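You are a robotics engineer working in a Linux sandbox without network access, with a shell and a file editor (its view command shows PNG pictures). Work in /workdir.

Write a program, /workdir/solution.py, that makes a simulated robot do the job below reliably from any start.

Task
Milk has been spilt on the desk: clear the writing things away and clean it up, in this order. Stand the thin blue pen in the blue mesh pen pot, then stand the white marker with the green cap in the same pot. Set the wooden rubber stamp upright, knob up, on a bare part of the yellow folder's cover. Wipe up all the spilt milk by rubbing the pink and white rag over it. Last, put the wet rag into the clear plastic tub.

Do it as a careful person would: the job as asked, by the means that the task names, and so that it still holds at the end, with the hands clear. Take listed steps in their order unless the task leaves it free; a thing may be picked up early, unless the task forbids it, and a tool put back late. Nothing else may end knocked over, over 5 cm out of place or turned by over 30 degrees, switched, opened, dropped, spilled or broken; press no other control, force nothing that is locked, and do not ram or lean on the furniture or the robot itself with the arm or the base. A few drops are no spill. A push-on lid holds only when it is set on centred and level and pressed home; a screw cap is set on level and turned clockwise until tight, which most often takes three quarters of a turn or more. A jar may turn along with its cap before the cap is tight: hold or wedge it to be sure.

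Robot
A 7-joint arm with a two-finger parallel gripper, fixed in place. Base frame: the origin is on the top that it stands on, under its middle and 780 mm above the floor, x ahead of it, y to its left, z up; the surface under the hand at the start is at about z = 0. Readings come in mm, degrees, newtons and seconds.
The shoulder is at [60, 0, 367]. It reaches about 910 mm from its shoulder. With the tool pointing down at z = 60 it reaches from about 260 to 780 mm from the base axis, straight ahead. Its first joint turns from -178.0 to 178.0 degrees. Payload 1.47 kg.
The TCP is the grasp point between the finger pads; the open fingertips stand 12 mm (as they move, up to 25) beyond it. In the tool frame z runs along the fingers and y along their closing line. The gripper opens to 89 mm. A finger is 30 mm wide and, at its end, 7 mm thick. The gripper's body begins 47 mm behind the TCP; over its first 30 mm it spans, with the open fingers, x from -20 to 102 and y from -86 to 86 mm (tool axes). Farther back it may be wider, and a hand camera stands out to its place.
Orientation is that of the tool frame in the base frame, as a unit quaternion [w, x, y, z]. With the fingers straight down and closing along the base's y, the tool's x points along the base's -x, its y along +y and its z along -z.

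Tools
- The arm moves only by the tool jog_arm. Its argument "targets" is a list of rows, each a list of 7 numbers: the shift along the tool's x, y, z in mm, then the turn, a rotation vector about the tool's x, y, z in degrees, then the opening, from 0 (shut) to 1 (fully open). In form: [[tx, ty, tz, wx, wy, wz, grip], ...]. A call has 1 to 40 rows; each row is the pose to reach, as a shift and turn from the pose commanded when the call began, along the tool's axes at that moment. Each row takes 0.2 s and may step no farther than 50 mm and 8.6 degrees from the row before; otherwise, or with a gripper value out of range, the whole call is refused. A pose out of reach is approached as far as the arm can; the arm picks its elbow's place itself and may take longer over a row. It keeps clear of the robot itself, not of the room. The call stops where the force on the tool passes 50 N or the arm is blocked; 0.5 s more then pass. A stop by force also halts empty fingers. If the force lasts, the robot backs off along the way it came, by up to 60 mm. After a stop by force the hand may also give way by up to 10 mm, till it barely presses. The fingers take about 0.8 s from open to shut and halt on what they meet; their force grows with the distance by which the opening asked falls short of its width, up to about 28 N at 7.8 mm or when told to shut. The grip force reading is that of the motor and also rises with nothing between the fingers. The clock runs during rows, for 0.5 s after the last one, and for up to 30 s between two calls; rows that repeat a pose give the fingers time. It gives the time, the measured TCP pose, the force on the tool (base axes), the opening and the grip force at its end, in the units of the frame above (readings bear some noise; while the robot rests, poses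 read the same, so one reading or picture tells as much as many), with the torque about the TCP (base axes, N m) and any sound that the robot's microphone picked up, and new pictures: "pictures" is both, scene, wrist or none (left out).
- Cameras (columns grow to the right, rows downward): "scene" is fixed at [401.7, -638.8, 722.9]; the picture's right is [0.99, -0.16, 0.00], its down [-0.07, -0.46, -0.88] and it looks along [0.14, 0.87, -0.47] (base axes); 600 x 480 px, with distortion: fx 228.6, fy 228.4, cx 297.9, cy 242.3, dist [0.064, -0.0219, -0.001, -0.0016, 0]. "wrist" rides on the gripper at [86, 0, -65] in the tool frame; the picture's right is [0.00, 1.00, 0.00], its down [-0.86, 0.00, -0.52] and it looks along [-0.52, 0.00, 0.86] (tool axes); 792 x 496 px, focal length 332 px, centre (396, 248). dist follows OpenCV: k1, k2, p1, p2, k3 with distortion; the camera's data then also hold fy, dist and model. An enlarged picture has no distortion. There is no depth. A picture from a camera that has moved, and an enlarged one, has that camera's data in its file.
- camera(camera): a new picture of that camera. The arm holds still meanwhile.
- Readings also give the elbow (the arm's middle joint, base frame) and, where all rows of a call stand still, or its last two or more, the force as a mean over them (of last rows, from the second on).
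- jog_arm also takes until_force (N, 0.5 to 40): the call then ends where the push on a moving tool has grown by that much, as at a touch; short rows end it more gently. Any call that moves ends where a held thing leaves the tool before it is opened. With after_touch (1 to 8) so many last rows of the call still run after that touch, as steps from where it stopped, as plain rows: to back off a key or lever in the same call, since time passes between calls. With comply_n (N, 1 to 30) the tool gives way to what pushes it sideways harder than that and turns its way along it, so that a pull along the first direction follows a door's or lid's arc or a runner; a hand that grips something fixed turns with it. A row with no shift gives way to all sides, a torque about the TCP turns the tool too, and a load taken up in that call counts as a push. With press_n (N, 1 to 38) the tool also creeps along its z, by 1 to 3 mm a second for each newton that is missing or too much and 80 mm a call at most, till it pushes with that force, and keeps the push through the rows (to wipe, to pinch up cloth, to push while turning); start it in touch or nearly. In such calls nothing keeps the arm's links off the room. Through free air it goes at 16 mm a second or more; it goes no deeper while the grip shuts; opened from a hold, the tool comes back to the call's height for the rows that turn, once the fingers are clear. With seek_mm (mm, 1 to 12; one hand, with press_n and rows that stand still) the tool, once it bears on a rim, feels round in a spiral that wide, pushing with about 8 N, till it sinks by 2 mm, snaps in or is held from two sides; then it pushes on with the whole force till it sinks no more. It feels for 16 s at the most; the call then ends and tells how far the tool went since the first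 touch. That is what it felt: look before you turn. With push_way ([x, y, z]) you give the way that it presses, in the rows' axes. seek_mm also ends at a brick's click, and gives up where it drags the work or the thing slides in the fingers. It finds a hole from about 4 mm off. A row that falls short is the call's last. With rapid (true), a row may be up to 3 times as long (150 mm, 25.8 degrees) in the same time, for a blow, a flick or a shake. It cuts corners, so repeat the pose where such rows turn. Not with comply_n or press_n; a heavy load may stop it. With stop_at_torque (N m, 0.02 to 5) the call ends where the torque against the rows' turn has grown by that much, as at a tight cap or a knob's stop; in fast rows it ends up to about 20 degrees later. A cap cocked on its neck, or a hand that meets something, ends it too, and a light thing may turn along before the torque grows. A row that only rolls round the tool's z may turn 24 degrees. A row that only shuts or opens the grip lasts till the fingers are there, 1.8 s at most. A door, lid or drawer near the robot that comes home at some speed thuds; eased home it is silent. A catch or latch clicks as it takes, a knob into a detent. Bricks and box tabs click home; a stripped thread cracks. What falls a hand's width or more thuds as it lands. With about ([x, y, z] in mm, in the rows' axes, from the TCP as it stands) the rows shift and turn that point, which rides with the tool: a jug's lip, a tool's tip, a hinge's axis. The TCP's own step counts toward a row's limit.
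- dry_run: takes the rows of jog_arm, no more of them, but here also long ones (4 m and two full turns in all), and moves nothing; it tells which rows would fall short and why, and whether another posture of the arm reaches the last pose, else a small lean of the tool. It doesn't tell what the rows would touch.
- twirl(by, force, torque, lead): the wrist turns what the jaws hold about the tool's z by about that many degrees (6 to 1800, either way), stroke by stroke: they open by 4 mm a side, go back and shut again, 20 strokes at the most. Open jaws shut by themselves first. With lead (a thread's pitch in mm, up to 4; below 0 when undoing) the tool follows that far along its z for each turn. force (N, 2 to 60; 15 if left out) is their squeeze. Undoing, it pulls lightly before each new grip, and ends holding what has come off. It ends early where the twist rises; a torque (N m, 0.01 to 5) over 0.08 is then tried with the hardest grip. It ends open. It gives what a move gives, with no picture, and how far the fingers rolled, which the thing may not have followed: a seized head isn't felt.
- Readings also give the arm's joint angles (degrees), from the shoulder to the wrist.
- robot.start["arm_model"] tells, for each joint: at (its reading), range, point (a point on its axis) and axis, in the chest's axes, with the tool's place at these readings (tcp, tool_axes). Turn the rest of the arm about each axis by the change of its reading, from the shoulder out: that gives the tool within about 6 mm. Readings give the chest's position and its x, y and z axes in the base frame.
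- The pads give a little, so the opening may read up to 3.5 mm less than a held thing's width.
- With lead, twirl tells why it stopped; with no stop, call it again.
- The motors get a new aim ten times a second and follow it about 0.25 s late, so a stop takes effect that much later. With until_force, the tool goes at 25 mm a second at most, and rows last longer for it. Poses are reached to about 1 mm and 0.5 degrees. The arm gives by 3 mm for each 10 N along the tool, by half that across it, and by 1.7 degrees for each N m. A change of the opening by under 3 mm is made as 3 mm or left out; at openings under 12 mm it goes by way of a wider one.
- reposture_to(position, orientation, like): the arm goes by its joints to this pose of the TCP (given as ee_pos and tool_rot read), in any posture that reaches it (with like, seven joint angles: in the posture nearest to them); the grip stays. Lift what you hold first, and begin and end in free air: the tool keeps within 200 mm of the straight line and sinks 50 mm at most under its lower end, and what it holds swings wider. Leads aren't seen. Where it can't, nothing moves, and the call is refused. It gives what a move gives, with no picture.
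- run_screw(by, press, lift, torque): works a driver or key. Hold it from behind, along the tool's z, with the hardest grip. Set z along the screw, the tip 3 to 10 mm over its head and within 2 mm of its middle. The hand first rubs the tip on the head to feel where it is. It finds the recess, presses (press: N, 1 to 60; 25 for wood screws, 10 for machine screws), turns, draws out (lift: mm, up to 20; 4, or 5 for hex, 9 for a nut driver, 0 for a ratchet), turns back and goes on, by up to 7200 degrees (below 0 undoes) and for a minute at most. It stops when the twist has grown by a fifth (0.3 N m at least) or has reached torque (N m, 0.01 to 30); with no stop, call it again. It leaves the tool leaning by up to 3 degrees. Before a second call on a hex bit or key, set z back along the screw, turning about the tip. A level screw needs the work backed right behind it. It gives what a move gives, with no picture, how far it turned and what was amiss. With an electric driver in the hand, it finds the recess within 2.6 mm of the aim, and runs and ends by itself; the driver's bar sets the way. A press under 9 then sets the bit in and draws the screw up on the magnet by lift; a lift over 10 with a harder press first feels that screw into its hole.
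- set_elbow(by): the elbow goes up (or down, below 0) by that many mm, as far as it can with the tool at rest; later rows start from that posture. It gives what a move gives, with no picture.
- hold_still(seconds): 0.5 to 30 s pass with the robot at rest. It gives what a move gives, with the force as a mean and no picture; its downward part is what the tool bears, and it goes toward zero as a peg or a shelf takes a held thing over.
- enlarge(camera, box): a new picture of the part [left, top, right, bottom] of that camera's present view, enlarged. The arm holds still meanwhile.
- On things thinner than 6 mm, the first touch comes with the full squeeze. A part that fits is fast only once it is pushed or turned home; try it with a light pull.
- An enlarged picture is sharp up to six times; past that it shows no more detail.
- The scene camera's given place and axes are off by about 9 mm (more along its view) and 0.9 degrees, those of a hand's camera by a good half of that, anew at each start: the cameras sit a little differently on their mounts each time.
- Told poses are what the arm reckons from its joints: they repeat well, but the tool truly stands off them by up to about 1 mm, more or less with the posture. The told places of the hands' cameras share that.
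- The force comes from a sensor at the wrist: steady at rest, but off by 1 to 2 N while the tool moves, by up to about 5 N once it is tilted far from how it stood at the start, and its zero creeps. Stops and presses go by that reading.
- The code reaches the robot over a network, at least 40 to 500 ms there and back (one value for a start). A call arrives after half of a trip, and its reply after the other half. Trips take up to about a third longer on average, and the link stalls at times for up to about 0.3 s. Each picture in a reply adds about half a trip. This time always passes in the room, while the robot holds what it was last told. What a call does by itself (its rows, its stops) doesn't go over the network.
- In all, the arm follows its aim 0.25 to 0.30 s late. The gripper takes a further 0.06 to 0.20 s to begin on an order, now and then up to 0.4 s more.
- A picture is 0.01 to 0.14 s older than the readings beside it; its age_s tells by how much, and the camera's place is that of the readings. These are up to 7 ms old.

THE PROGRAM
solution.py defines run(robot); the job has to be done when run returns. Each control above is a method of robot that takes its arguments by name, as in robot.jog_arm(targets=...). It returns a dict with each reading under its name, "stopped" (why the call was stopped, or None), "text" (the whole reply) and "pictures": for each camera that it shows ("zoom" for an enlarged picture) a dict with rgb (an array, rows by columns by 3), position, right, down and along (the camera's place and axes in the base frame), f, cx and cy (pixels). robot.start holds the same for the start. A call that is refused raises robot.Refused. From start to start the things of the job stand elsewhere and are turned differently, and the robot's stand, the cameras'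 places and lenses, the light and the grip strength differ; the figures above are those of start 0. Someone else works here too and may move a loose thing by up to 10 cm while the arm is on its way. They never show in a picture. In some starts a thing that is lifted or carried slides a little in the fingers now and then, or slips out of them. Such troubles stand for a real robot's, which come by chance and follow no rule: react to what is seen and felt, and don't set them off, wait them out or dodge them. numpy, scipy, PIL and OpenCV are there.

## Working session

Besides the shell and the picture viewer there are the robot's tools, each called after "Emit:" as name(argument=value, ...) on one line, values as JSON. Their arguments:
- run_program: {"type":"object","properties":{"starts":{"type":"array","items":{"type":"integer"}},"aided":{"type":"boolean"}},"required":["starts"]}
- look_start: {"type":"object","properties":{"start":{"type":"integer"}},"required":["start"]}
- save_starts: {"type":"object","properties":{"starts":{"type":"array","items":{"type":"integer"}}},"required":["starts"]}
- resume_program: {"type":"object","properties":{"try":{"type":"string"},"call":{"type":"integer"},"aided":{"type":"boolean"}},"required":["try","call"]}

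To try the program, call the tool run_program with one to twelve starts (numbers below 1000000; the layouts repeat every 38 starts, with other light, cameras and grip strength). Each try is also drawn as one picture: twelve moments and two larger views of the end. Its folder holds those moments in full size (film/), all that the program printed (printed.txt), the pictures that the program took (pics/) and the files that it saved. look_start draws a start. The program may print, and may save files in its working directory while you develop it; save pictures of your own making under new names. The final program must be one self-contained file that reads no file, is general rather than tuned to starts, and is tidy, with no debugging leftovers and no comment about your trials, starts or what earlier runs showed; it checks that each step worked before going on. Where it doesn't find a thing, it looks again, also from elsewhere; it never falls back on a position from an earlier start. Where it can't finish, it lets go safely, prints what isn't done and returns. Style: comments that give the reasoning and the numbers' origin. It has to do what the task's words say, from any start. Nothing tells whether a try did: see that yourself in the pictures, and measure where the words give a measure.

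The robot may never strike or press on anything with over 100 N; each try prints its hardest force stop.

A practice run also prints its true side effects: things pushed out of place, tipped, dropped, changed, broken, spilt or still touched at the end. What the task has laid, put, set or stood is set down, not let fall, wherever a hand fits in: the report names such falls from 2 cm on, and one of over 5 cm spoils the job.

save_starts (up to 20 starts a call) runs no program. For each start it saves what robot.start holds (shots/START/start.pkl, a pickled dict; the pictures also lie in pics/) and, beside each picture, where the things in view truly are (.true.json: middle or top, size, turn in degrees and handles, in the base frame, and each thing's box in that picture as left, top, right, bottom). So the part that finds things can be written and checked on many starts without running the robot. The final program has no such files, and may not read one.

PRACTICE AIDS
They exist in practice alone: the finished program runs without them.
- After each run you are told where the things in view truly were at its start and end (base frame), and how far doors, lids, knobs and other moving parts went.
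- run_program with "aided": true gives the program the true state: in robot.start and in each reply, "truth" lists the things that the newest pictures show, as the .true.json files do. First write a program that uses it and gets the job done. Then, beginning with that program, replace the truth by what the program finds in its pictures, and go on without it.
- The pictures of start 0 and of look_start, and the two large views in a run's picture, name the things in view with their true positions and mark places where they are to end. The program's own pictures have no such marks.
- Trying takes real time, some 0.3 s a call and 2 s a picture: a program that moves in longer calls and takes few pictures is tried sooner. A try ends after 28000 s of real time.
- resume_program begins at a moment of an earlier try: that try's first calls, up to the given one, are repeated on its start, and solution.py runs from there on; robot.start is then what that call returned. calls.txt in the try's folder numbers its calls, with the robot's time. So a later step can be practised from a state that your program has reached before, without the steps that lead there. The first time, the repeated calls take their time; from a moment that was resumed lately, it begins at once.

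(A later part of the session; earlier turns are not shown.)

View /workdir/tmp/a.png

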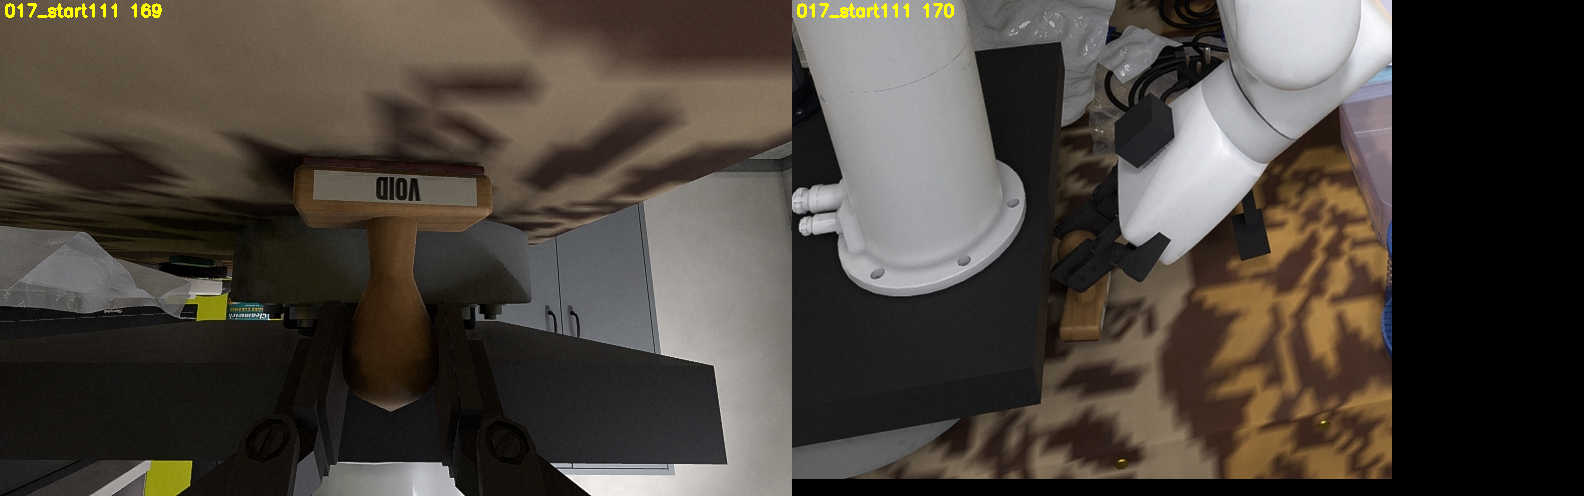

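Emit:
resume_program(try="017_start111", call=167, aided=true)

```text
start 111: the program ran to its end; ended at 268 s after 12 calls; force stops 0; side effects: stamp is still touched; picture: runs/018_start111/film.png
truly, at the start (base frame, mm): pen middle [697.0, -78.0, 5.0], turned 130.0 degrees; pen pot middle [416.0, -83.0, 49.0], turned 53.0 degrees; marker pen middle [574.0, 94.0, 9.0], turned -44.0 degrees; rubber stamp middle [157.0, -10.0, 39.0], turned 82.0 degrees; yellow folder middle [553.0, 370.0, 25.0], turned 6.0 degrees; pink rag middle [817.0, 219.0, 8.0], its own corners [[751.0, 137.0, 1.0], [873.0, 185.0, 1.0], [892.0, 296.0, 5.0], [740.0, 297.0, 1.0]], 46% lying open; clear tub middle [450.0, 70.0, 30.0], turned 0.0 degrees
truly, at the end (base frame, mm): pen middle [426.0, -86.0, 62.0], turned -141.0 degrees; pen pot middle [416.0, -83.0, 49.0], turned 53.0 degrees; marker pen middle [413.0, -75.0, 72.0], turned -86.0 degrees; rubber stamp middle [157.0, -10.0, 39.0], turned 82.0 degrees; yellow folder middle [553.0, 370.0, 25.0], turned 6.0 degrees; pink rag middle [817.0, 219.0, 8.0], its own corners [[751.0, 137.0, 1.0], [873.0, 185.0, 1.0], [892.0, 296.0, 5.0], [740.0, 297.0, 1.0]], 46% lying open; clear tub middle [450.0, 70.0, 30.0], turned 0.0 degrees; near power lead middle [246.0, 236.0, 6.0]; crumpled plastic bag middle [262.0, 246.0, 4.0], its own corners [[159.0, 159.0, 7.0], [348.0, 169.0, 0.0], [366.0, 330.0, 1.0], [166.0, 328.0, 0.0]], 80% lying open; near lead plug middle [267.0, 259.0, 20.0], turned 125.0 degrees; near lead connector middle [232.0, 304.0, 9.0], turned -84.0 degrees; small bubble wrap scrap middle [205.0, 315.0, 18.0], its own corners [[190.0, 261.0, 10.0], [258.0, 296.0, 29.0], [219.0, 368.0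, 7.0], [152.0, 331.0, 3.0]], 95% lying open; usb stick middle [-87.0, 205.0, 4.0], turned -160.0 degrees; large bubble wrap middle [61.0, 333.0, 25.0], its own corners [[-53.0, 180.0, 62.0], [127.0, 154.0, 40.0], [196.0, 481.0, 50.0], [-22.0, 514.0, 58.0]], 86% lying open; far video lead plug middle [167.0, 365.0, 7.0], turned 68.0 degrees; socket one switch middle [-75.0, 332.0, 37.0], turned to -11.0 degrees (shut -11.0, open 11.0)
truly, parts that move: lower blue folder cover turns from 0 (shut) to 178 (open) degrees: -0 at the start, -0 to -0 on the way, -0 at the end; upper blue folder cover turns from 0 (shut) to 178 (open) degrees: -0 at the start, -0 to -0 on the way, -0 at the end; yellow folder cover turns from 0 (shut) to 178 (open) degrees: -0 at the start, -0 to -0 on the way, -0 at the end; socket one switch turns from -11 (shut) to 11 (open) degrees: -11 at the start, -11 to -11 on the way, -11 at the end
[166.6  -9.6  69.9] [-19.8  20.8  15.1 156.6  -9.9  53.9   6.3] 30.9
[0, 0, 55] row 1, 2, 3, 4 (row 1: the arm would meet the robot's body; short by 13.0 mm and 0.0 degrees; no clear posture
[5, 0, 55] row 1, 2, 3, 4 (row 1: the arm would meet the robot's body; short by 12.0 mm and 0.0 degrees; no clear posture
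[15, 0, 55] ok
[30, 0, 55] ok
[10, 0, 5] ok
[20, 0, 5] ok
[20, 0, 20] ok
[0, 0, 3] ok
[0, 0, 10] row 1 (row 1: the arm would meet the robot's body; short by 9.0 mm and 0.0 degrees; no clear posture reaches t
[10, 0, 5] then up ok
[20, 0, 5] then up ok
[30, 0, 5] then up ok
```

```bash
cd /workdir && wc -l src/*.py && ls dev runs | head -100
```

```text
   403 src/p1_geometry.py
   196 src/p2_arm.py
   240 src/p3_view.py
   302 src/p4_find.py
   303 src/p5_scene.py
   236 src/p6_plan.py
   200 src/p7_eyes.py
   293 src/p8_job.py
    61 src/p9_run.py
  2234 total
dev:
build.sh
camu.py
colours.py
crops.py
ed.py
endpics.py
kin0.py
lib.py
lv.py
maps.py
mont.py
prof.py
show.py
t_dbg.py
t_find.py
t_glance.py
t_glance2.py
t_plan.py
t_stamp.py
t_wipe.py
x_base.py
x_log.py
x_self.py
x_survey.py
x_try.py

runs:
003_start0
004_start0
005_start0
006_start0
007_start41
007_start73
008_start0
009_start40
009_start41
009_start45
009_start46
009_start50
009_start56
009_start58
009_start59
009_start61
009_start66
009_start72
009_start73
010_start0
010_start39
011_start0
011_start39
011_start41
011_start43
012_start0
012_start39
012_start41
012_start43
013_start0
013_start41
013_start47
014_start0
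014_start41
014_start47
015_start0
015_start41
015_start45
015_start50
015_start58
016_start111
016_start76
016_start88
016_start94
016_start96
016_start99
017_start111
017_start88
017_start94
017_start96
017_start99
018_start111
```

```bash
cd /workdir && cat src/p1_geometry.py src/p2_arm.py
```

```text
"""Clears the writing things off a desk, wipes up spilt milk and puts the rag away.

Everything is found with the wrist camera, which is first calibrated on the pattern
of the desk cloth. Each grip and each put-down is picked from many candidate poses by
reach and by clearance, and each step is checked by eye or by touch before the next.
Units: mm, degrees and newtons, in the robot's base frame; the desk top is z = 0.
"""
import copy
import functools
import itertools
import math
from collections import namedtuple

import cv2
import numpy as np
from scipy import ndimage, optimize
from scipy.spatial.transform import Rotation


class Trouble(Exception):
    """An attempt went wrong in a way that a fresh look may mend."""


# ----------------------------------------------------------------------------------
# Vectors and solids. Functions take single values or arrays of them alike.
# ----------------------------------------------------------------------------------

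UP = np.array([0.0, 0.0, 1.0])
Pose = namedtuple("Pose", "pos rot")


def length(v):
    return np.linalg.norm(v, axis=-1)


def unit(v):
    v = np.asarray(v, float)
    return v / np.maximum(length(v), 1e-9)[..., None]


def dot(a, b):
    return (a * b).sum(-1, keepdims=True)


def level(v):
    """The horizontal part of a vector."""
    return np.asarray(v, float) * [1, 1, 0]


def at_height(point, z):
    return np.array([point[0], point[1], z], float)


def heading(degrees):
    a = np.radians(degrees)
    return np.stack([np.cos(a), np.sin(a), np.zeros_like(a)], -1)


def bearing(v):
    return np.degrees(np.arctan2(v[..., 1], v[..., 0]))


def turn(axis, degrees):
    """Matrices that turn about the axis by the angle."""
    vectors = unit(axis) * np.radians(degrees)[..., None]
    matrices = Rotation.from_rotvec(vectors.reshape(-1, 3)).as_matrix()
    return matrices.reshape(vectors.shape[:-1] + (3, 3))


def angle_about(a, b, axis):
    return np.degrees(np.arctan2(dot(np.cross(a, b), axis), dot(a, b)))[..., 0]


def angle_between(a, b):
    return np.degrees(np.arccos(np.clip(dot(unit(a), unit(b))[..., 0], -1, 1)))


def frame(z, y):
    """Axes (as columns) with this z and with y as near to the given one as can be."""
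    z = unit(z)
    y = unit(y - dot(y, z) * z)
    return np.stack([np.cross(y, z), y, np.broadcast_to(z, y.shape)], -1)


def apply(rot, v):
    return np.einsum("...ij,...j->...i", rot, v)


def combinations(*choices):
    """One flat array for each list of choices, together running through all mixes."""
    return [g.ravel() for g in np.meshgrid(*map(np.atleast_1d, choices), indexing="ij")]


def pick(poses, index):
    return Pose(poses.pos[index], poses.rot[index])


def shifted(pose, by):
    return Pose(pose.pos + by, pose.rot)


def compose(a, b):
    return Pose(a.pos + apply(a.rot, b.pos), a.rot @ b.rot)


def invert(pose):
    back = np.swapaxes(pose.rot, -1, -2)
    return Pose(-apply(back, pose.pos), back)


def between(a, b, shares):
    """Poses on the straight way from a to b, turning about one axis."""
    spin = Rotation.from_matrix(a.rot.T @ b.rot).as_rotvec()
    return Pose(a.pos + np.outer(shares, b.pos - a.pos),
                a.rot @ Rotation.from_rotvec(np.outer(shares, spin)).as_matrix())


def outside(excess):
    """Signed distance to a solid, from the distances beyond its pairs of faces."""
    return length(np.maximum(excess, 0)) + np.minimum(excess.max(-1), 0)


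def block(centre, axes, half):
    return lambda p: outside(np.abs((p - centre) @ axes) - half)


def drum(centre, radius, top):
    return lambda p: outside(np.stack([length(p[..., :2] - centre[:2]) - radius,
                                       p[..., 2] - top], -1))


def wall(outline, top):
    """A thin upright wall along the line where the function `outline` is zero."""
    return lambda p: outside(np.stack([np.abs(outline(p)) - 2, p[..., 2] - top], -1))


def rod(a, b, radius):
    def distance(p):
        share = np.clip(dot(p - a, b - a) / dot(b - a, b - a), 0, 1)
        return length(p - a - share * (b - a)) - radius
    return distance


# ----------------------------------------------------------------------------------
# The arm. Lengths are those of robot.start["arm_model"] turned back to its rest posture.
# ----------------------------------------------------------------------------------

SHOULDER = np.array([60.0, 0.0, 367.0])
UPPER_ARM = np.array([52.5, 0.0, 293.0])     # shoulder to elbow
FOREARM = np.array([77.5, 0.0, -342.5])      # elbow to wrist
WRIST_ASIDE, WRIST_BACK = 76.0, 247.0        # the wrist, seen from the TCP
JOINT_LOW = np.array([-175, -116, -175, -3, -175, -95, -175.0])
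JOINT_HIGH = np.array([175, 118, 175, 181, 175, 178, 175.0])
FULL_OPENING = 88.8


def forward(joints):
    """Tool poses and spheres round the arm's links, for rows of joint angles."""
    q = np.moveaxis(np.asarray(joints, float), -1, 0)
    sideways = np.array([0.0, 1.0, 0.0])
    upper = turn(UP, q[0]) @ turn(sideways, q[1]) @ turn(UP, q[2])
    fore = upper @ turn(sideways, q[3] - 180)
    hand = fore @ turn(-UP, q[4]) @ turn(sideways, q[5])
    elbow = SHOULDER + upper @ UPPER_ARM
    wrist = elbow + fore @ FOREARM
    tool = Pose(wrist + hand @ np.array([WRIST_ASIDE, 0, -WRIST_BACK]),
                hand @ turn(-UP, q[6]) * [1, -1, -1])
    # The wrist's motor stands out along the sixth axis; both sides are kept clear.
    motor, back = 55 * hand[..., 1], fore[..., 2]
    links = [wrist + motor, wrist - motor, wrist + 80 * back + motor, wrist + 80 * back - motor,
             wrist + 170 * back, wrist + 260 * back, elbow]
    return tool, np.stack(links, -2)


LINK_RADII = np.array([48, 48, 48, 48, 55, 65, 90.0])


def inverse(poses, side, swivel):
    """Joint angles for tool poses, with a flag for those that are truly reached.

    side is the sign of the sixth joint; swivel swings the elbow away from straight up.
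    The wrist's place and the forearm's direction depend on each other, so both are iterated.
    """
    upper, fore = length(UPPER_ARM), length(FOREARM)
    upper_bend = math.atan2(UPPER_ARM[0], UPPER_ARM[2])
    fore_bend = math.atan2(FOREARM[0], -FOREARM[2])
    fingers = poses.rot[..., 2]
    behind = poses.pos - WRIST_BACK * fingers - SHOULDER
    swivel, side = np.radians(swivel)[..., None], np.asarray(side)[..., None]
    aside = side * unit(behind - dot(behind, fingers) * fingers)
    for _ in range(16):
        span = behind - WRIST_ASIDE * aside
        reach = length(span)[..., None]
        out = span / reach
        up = unit(UP - out[..., 2:] * out)
        up = up * np.cos(swivel) + np.cross(out, up) * np.sin(swivel)
        at_wrist = fore_bend + np.arccos(np.clip(
            (fore ** 2 + reach ** 2 - upper ** 2) / (2 * fore * reach), -1, 1))
        fifth = np.cos(at_wrist) * out - np.sin(at_wrist) * up
        change = side * unit(fifth - dot(fifth, fingers) * fingers) - aside
        aside = unit(aside + 0.7 * change)
    at_shoulder = upper_bend + np.arccos(np.clip(
        (upper ** 2 + reach ** 2 - fore ** 2) / (2 * upper * reach), -1, 1))
    third = np.cos(at_shoulder) * out + np.sin(at_shoulder) * up
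    fourth, sixth = np.cross(up, out), np.cross(aside, fingers)
    second = unit(np.cross(UP, third))
    second = second * np.sign(dot(second, fourth))
    joints = np.stack([bearing(second) - 90, angle_about(UP, third, second),
                       angle_about(second, fourth, third),
                       np.degrees(at_shoulder + at_wrist)[..., 0],
                       angle_about(fourth, sixth, fifth), angle_about(fifth, fingers, sixth),
                       angle_about(aside, poses.rot[..., 0], fingers)], -1)
    joints[..., 0] = (joints[..., 0] + 180) % 360 - 180
    # The stretched arm spans 649 mm; 3 mm are kept so that the elbow never locks.
    reached = (length(change) < 0.02) & (reach[..., 0] < upper + fore - 3)
    reached &= ((joints > JOINT_LOW + 4) & (joints < JOINT_HIGH - 4)).all(-1)
    return joints, reached


def tracked(joints, poses):
    """The postures in which the robot goes on from these joint angles through the poses.

    It makes each step by turning its joints as little as it can. The poses' first axis
    counts the steps; along a second one lie several ways that are followed side by side.
    """
    nudges, postures = np.vstack([np.zeros(7), 0.01 * np.eye(7)]), []
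    for pos, rot in zip(*poses):
        for _ in range(2):
            tools = forward(joints[..., None, :] + nudges)[0]
            turning = np.degrees(np.cross(tools.rot, rot[..., None, :, :], axis=-2).sum(-1) / 2)
            miss = np.concatenate([pos[..., None, :] - tools.pos, 5 * turning], -1)    # 5 mm a degree
            slopes = (miss[..., :1, :] - miss[..., 1:, :]) / 0.01
            step = slopes @ np.linalg.solve(slopes.mT @ slopes + 0.05 * np.eye(6), miss[..., 0, :, None])
            joints = joints + np.clip(step[..., 0], -15, 15)
        postures.append(joints)
    return np.array(postures)


def strain(joints):
    """How awkward a posture is: a joint near its end, a straight wrist or elbow, leaning back."""
    room = np.minimum(joints - JOINT_LOW, JOINT_HIGH - joints)
    return ((np.maximum(25 - room, 0) / 15) ** 2).sum(-1) \
        + (np.maximum(25 - np.abs(joints[..., 5]), 0) / 12) ** 2 \
        + (np.maximum(50 - joints[..., 3], 0) / 12) ** 2 \
        + (np.maximum(-40 - joints[..., 1], 0) / 10) ** 2 \
        + (joints[..., 4] / 130) ** 4 + (joints[..., 0] / 110) ** 4


# ----------------------------------------------------------------------------------
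# The hand, in tool axes. The stated sizes are filled out from pictures of it.
# ----------------------------------------------------------------------------------

FINGER_WIDTH, FINGER_THICKNESS = 30.0, 7.0
CAMERA_PLACE = np.array([86.0, 0.0, -65.0])
CAMERA_AXES = frame([-0.517, 0.0, 0.856], np.array([-0.856, 0.0, -0.517]))
# Things are looked at 8 degrees above the picture's middle, where no finger hides them.
CAMERA_AIM = unit([-math.sin(math.radians(23)), 0.0, math.cos(math.radians(23))])


def fingertip(opening):
    """How far the tips stand beyond the TCP: they ride on 55 mm links (12 open, 25 shut)."""
    return math.sqrt(55 ** 2 - (opening / 2 - 9) ** 2) - 29.9


def tip_corners(opening):
    x, y = FINGER_WIDTH / 2, opening / 2 + FINGER_THICKNESS
    return np.stack(combinations([-x, x], [-y, y], fingertip(opening)), -1)


def tip_drop(rot, opening):
    """How far the lowest corner of a fingertip lies below the TCP."""
    return -(rot[..., 2, :] @ tip_corners(opening).T).min(-1)


def finger_spheres(opening):
    """Rows of x, y, z and radius that cover both fingers and their links."""
    y, z = opening / 2, fingertip(opening)
    link = math.asin((y - 9) / 55) + math.radians(21)
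    one = [(x, y + 3.5, z - back, 4) for x in (-11, 0, 11) for back in (4, 13)]
    one += [(x, y + 8, z - back, 8) for x in (-8, 8) for back in (27, 37, 47)]
    one += [(0, y + 18, z - 50, 9), (0, y + 26, z - 61, 10),
            (0, 35 + 48 * math.sin(link), -91 + 48 * math.cos(link), 10)]
    one = np.array(one, float)
    return np.vstack([one, one * [1, -1, 1, 1]])


BODY_SPHERES = np.array(
    [(x, y, -56, 9) for x in (-11, 11) for y in (-40, -14, 14, 40)]
    + [(0, y, -80, 25) for y in (-26, 0, 26)] + [(0, y, -113, 37) for y in (-15, 15)]
    + [(-39, y, z, 14) for y in (-7, 7) for z in (-80, -102)]    # box on the back
    + [(0, -45, -140, 11)]                                   # cable socket
    + [(0, 0, z, 46) for z in (-155, -195, -235, -265)]      # flange and last link
    + [(94, 0, -78, 23), (65, 0, -100, 10)], float)          # camera and its stalk


def finger_outlines(tool, opening):
    """For each finger, the corners of a hull round it, in the base frame."""
    y, z = opening / 2, fingertip(opening)
    corners = np.array([(x, y + out, z - back) for x in (-16.5, 16.5) for out, back in
                        ((-1.5, -1.5), (9, -1.5), (-1.5, 60), (19, 40))]
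                       + [(0, y + 36, z - 60), (0, y - 5, z - 75)])
    return [tool.pos + corners * [1, side, 1] @ tool.rot.T for side in (1, -1)]


def carried(pose, spheres):
    """Spheres that are given in the axes of a pose, in the base frame."""
    return np.column_stack([pose.pos + spheres[:, :3] @ pose.rot.T, spheres[:, 3]])


def outline_round(spheres):
    """The corners of a hull round the spheres."""
    spheres, ways = np.array(spheres)[:, None], unit(np.stack(combinations(*[[-1, 0, 1]] * 3), -1))
    return (spheres[..., :3] + spheres[..., 3:] * ways).reshape(-1, 3)


def arm_outlines(tool, joints):
    """Hulls round the hand's body, its camera, and each link down to the stand."""
    body, links = carried(tool, BODY_SPHERES), np.column_stack([forward([joints])[1][0], LINK_RADII])
    shoulder, foot = [*SHOULDER, 85], [*at_height(SHOULDER, 100), 64]
    return [outline_round(part) for part in (body[:-2], body[-2:], [body[-3], *links[:2]], links,
                                             [links[-1], shoulder], [shoulder, foot])]


def gap(solids, centres, radii):
    """The least distance from each set of spheres to the solids."""
    return np.min([(solid(centres) - radii).min(-1) for solid in solids], 0)


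def gap_at(solids, poses, spheres):
    """The same for spheres that ride with each of the poses."""
    centres = poses.pos[..., None, :] + spheres[:, :3] @ np.swapaxes(poses.rot, -1, -2)
    return gap(solids, centres, spheres[:, 3])


def desk(p):
    return p[..., 2]


def hand_gap(solids, poses, opening):
    """Clearance of the hand; only the fingers may come down to the desk."""
    return np.minimum(gap_at(solids, poses, finger_spheres(opening)),
                      gap_at(solids + [desk], poses, BODY_SPHERES))


def link_gap(solids, postures, poses, elbow=27):
    """Clearance of the links in postures that are meant for the poses; -1 where they fall short.

    The fourth joint has to read more than `elbow`; at 23 degrees the arm is fully stretched.
    """
    tools, links = forward(postures)
    reached = (length(tools.pos - poses.pos) < 2) & (postures[..., 3] > elbow) \
        & ((postures > JOINT_LOW) & (postures < JOINT_HIGH)).all(-1)
    return np.where(reached, gap(solids + [desk], links, LINK_RADII), -1)


def tightness(clearance, wanted=14.0, least=0.0):
    """The cost of a clearance: none from the wanted one on, endless below the least."""
    return np.where(clearance < least, np.inf,
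                    8 * (np.maximum(wanted - clearance, 0) / wanted) ** 2)


def best_postures(stations, solids, near, swing, forfeit):
    """For each candidate, the easiest posture that passes through all its stations.

    stations is a list of pose arrays of one length. Returns the cost and the joint angles
    at the first station; a joint that must turn by `swing` from the angles `near` costs 1.
    A later station may be left out at the cost `forfeit`.
    """
    side, swivel = (c[:, None] for c in combinations([1, -1], [0.0, -25, 25, -50, 50]))
    cost, first = (swivel / 40) ** 2, None
    for poses in stations:
        joints, reached = inverse(poses, side, swivel)
        links = forward(joints[reached])[1] if reached.any() else np.zeros((0, 7, 3))
        extra = np.full(reached.shape, np.inf)
        extra[reached] = strain(joints[reached]) \
            + tightness(gap(solids + [desk], links, LINK_RADII), 30)
        if first is None:
            first = joints
        else:      # the wrist must not have to pass a joint's end between two stations
            extra[np.abs(joints - first)[..., 4:].max(-1) > 110] = np.inf
            extra = np.minimum(extra, forfeit)
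        cost = cost + extra / len(stations)
    cost = cost + (np.abs(first - near).max(-1) / swing) ** 2
    best, each = cost.argmin(0), np.arange(cost.shape[1])
    return cost[best, each], first[best, each]


Option = namedtuple("Option", "cost index joints")


def rank(cost, stations, solids, near, swing=170, forfeit=np.inf, shortlist=250):
    """The candidates that the arm can do, cheapest first, taken in batches by their own cost."""
    order = np.argsort(cost, kind="stable")
    order = order[np.isfinite(cost[order])]
    options = []
    for begin in range(0, len(order), shortlist):
        batch = order[begin:begin + shortlist]
        if options and cost[batch[0]] > options[0].cost - 0.5:
            break
        extra, joints = best_postures([pick(s, batch) for s in stations], solids, near, swing, forfeit)
        options += [Option(cost[i] + e, i, q) for i, e, q in zip(batch, extra, joints) if e < np.inf]
        options.sort(key=lambda option: option.cost)
    return options


# ----------------------------------------------------------------------------------
# Moving the arm
# ----------------------------------------------------------------------------------

# The robot's own stand, measured in wrist pictures: a raised plate on a round foot,
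# the arm's column, and a pole behind it.
STAND = [block(np.array([0.0, 53.0, 82.0]), np.eye(3), np.array([135.0, 176.0, 16.0])),
         drum(np.zeros(3), 115, 70), drum(SHOULDER, 64, 112), drum(SHOULDER, 55, 300),
         drum(np.array([-104.0, 179.0]), 35, 1200)]
NO_LOAD = np.zeros((0, 4))
GIVE = 0.3      # mm for each newton, as stated for the arm


class Arm:
    """The robot's tools, spoken to in base-frame poses and in millimetres of opening."""

    def __init__(self, robot):
        self.robot = robot
        self.reply = robot.start
        self.opening = FULL_OPENING      # as last asked
        self.load = NO_LOAD              # spheres round the held thing, in tool axes
        self.limp = False                # whether they hang straight down instead
        self.idle_force = 0.0            # what the sensor last read upward in free air

    @property
    def pose(self):
        w, x, y, z = self.reply["tool_rot"]
        return Pose(np.array(self.reply["ee_pos"], float),
                    Rotation.from_quat([x, y, z, w]).as_matrix())

    @property
    def joints(self):
        return np.array(self.reply["joint angles"], float)

    @property
    def width(self):
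        return self.reply["gripper_width"]

    def waypoints(self, path, step, step_angle=7.0):
        """Poses along straight lines from here through the path, at most a step apart."""
        legs = []
        for a, b in zip([self.pose, *path], path):
            angle = math.degrees(Rotation.from_matrix(a.rot.T @ b.rot).magnitude())
            count = max(1, math.ceil(max(length(b.pos - a.pos) / step, angle / step_angle)))
            legs.append(between(a, b, np.arange(1, count + 1) / count))
        return Pose(*map(np.concatenate, zip(*legs)))

    def rows(self, origin, poses):
        local = compose(invert(origin), poses)
        return np.column_stack([local.pos, Rotation.from_matrix(local.rot).as_rotvec(degrees=True),
                                np.full(len(local.pos), self.opening / FULL_OPENING)]).tolist()

    def follow(self, *path, speed=170, **options):
        """Moves through the poses; tells whether nothing stopped it. A row lasts 0.2 s."""
        origin, poses = self.pose, self.waypoints(path, 0.2 * speed)
        for begin in range(0, len(poses.pos), 40):
            part = pick(poses, slice(begin, begin + 40))
            self.reply = self.robot.jog_arm(targets=self.rows(origin, part), **options)
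            if self.reply["stopped"]:
                return False
            origin = pick(part, -1)
        return True

    def go(self, *path, **options):
        """Like follow, where any stop is unexpected."""
        if not self.follow(*path, **options):
            raise Trouble("the arm was stopped: " + self.reply["stopped"])

    def can_follow(self, path, solids, room):
        """Whether the arm gets through the poses, keeping its links so far from everything."""
        poses = self.waypoints(path, 25)
        if link_gap(solids, tracked(self.joints, poses), poses).min() < room:
            return False
        rows = self.rows(self.pose, self.waypoints(path, 100, 30))
        return "would fall short" not in self.robot.dry_run(targets=rows)

    def touch_down(self, pose, beyond):
        """Sinks to the pose, or a little beyond, until the fingers bear on something.

        The last millimetres go at 5 mm/s, since a stop takes effect 0.25 s late. Then the tool
        rises again by as much as it has been bent. Returns how far above the pose it ends.
        """
        self.idle_force = self.rest()[2]
        if self.follow(shifted(pose, 4 * UP), speed=25, until_force=5):
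            self.follow(shifted(pose, -beyond * UP), speed=5, until_force=3.5)
        push = self.rest()[2] - self.idle_force
        if push > 2:
            self.follow(shifted(self.pose, GIVE * (push - 0.5) * UP))
        return self.pose.pos[2] - pose.pos[2]

    def set_down(self, pose):
        """Lowers the load until it is borne; tells whether that is within 12 mm of the pose.

        The folders rest on a keyboard, whose keys give at about 2 N. So little shows only at
        rest; the last stretch is therefore made in steps, each ending in rows that stand still.
        """
        if not self.follow(shifted(pose, 12 * UP), speed=25, until_force=5):
            return False
        free = self.rest()[2]
        for _ in range(30):
            step = self.rows(self.pose, pick(shifted(self.pose, -0.8 * UP), None))
            self.reply = self.robot.jog_arm(targets=4 * step)
            if self.reply["stopped"] or self.reply["ft_force"][2] > free + 0.7:
                return True
        return False

    def wipe(self, poses, solids):
        """Slides the tips through the poses at their present height, pressing down with 6 N."""
        for begin in range(0, len(poses.pos), 18):
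            part, here = pick(poses, slice(begin, begin + 18)), self.pose
            heights = here.pos[2] - tip_drop(here.rot, 0.0) + tip_drop(part.rot, 0.0)
            path = [Pose(at_height(pos, z), rot) for pos, rot, z in zip(*part, heights)]
            if not self.can_follow(path, solids, 3):
                raise Trouble("the arm would come too near to something while wiping")
            self.go(*path, speed=125, press_n=max(6 + self.idle_force, 1.0),
                    push_way=(-UP @ here.rot).tolist())

    def set_jaws(self, opening):
        self.opening = min(opening, FULL_OPENING)
        self.reply = self.robot.jog_arm(targets=[[0] * 6 + [self.opening / FULL_OPENING]])

    def rest(self, seconds=0.5):
        """Waits, and gives the mean force on the tool."""
        self.reply = self.robot.hold_still(seconds=seconds)
        return np.array(self.reply["ft_force"], float)

    def clearance(self, poses, solids):
        """For each pose, the least distance of the hand and its load from the solids and the desk."""
        solids = solids + [desk]
        clearance = gap_at(solids, poses, np.vstack([finger_spheres(self.width), BODY_SPHERES]))
        if len(self.load):
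            riding = Pose(poses.pos, np.eye(3)) if self.limp else poses
            clearance = np.minimum(clearance, gap_at(solids, riding, self.load))
        return clearance

    def way_gap(self, postures, solids):
        """The least clearance of arm, hand and load as the joints go through the postures."""
        poses, links = forward(np.vstack([np.linspace(a, b, 16)
                                          for a, b in zip(postures, postures[1:])]))
        return min(*self.clearance(poses, solids), *gap(solids + [desk], links, LINK_RADII))

    def travel(self, goal, solids):
        """Goes to a posture by the joints; tells whether there was a way.

        Where need be, the shoulder lifts the hand over things, or the upper arm leans forward,
        away from the pole, while the elbow lifts the hand.
        """
        start, ways = self.joints, [[self.joints, goal]]
        for size, (shoulder, elbow) in itertools.product((8, 16, 26, 38), ((-1, 0), (1, -1.3))):
            detour = size * np.array([0, shoulder, 0, elbow, 0, 0, 0])
            ways += [[start, start + share * (goal - start) + detour, goal]
                     for share in (0.5, 0.25, 0.75)]
            ways += [[start, start + detour, goal + detour, goal]]
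        enough = min(30, self.way_gap([start, start], solids), self.way_gap([goal, goal], solids))
        best, best_gap = None, min(enough, 4) - 2
        for way in ways:
            clearance = self.way_gap(way, solids)
            if clearance > best_gap + (0 if best is None else 4):
                best, best_gap = way, clearance
            if best_gap > enough - 4:
                break
        return best is not None and all(self.take_posture(joints, solids) for joints in best[1:])

    def take_posture(self, joints, solids):
        """Turns all joints evenly. Where the robot refuses, its tool is led along the same curve."""
        path = list(map(Pose, *forward(np.linspace(self.joints, joints, 13)[1:])[0]))
        x, y, z, w = Rotation.from_matrix(path[-1].rot).as_quat().tolist()
        try:
            self.reply = self.robot.reposture_to(position=path[-1].pos.tolist(),
                                                 orientation=[w, x, y, z], like=joints.tolist())
        except self.robot.Refused:
            if not self.can_follow(path, solids, 10):
                return False
            self.follow(*path)
        if self.reply["stopped"]:
            raise Trouble("the arm was stopped: " + self.reply["stopped"])
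        return True

    def carry(self, plan, rise, solids):
        """Takes the load to `rise` over a plan's pose along straight lines, which keep it over the desk.

        It goes no higher than it must to pass everything by 18 mm. Where the arm can't follow
        such lines and then come down, it goes by the joints. Tells whether there was a way.
        """
        start, goal = self.pose, shifted(plan.pose, rise * UP)
        enough = min(18, self.clearance(start, solids), self.clearance(goal, solids)) - 2
        for height in max(start.pos[2], goal.pos[2]) + np.arange(0, 160, 25):
            path = [Pose(at_height(end.pos, height), end.rot) for end in (start, goal)] + [goal]
            if self.clearance(self.waypoints(path, 12), solids).min() >= enough:
                if not self.can_follow(path + [plan.pose], solids, 15):
                    break
                self.go(*path)
                return True
        return self.travel(plan.joints, solids) and self.can_follow([plan.pose], solids, 0)
```

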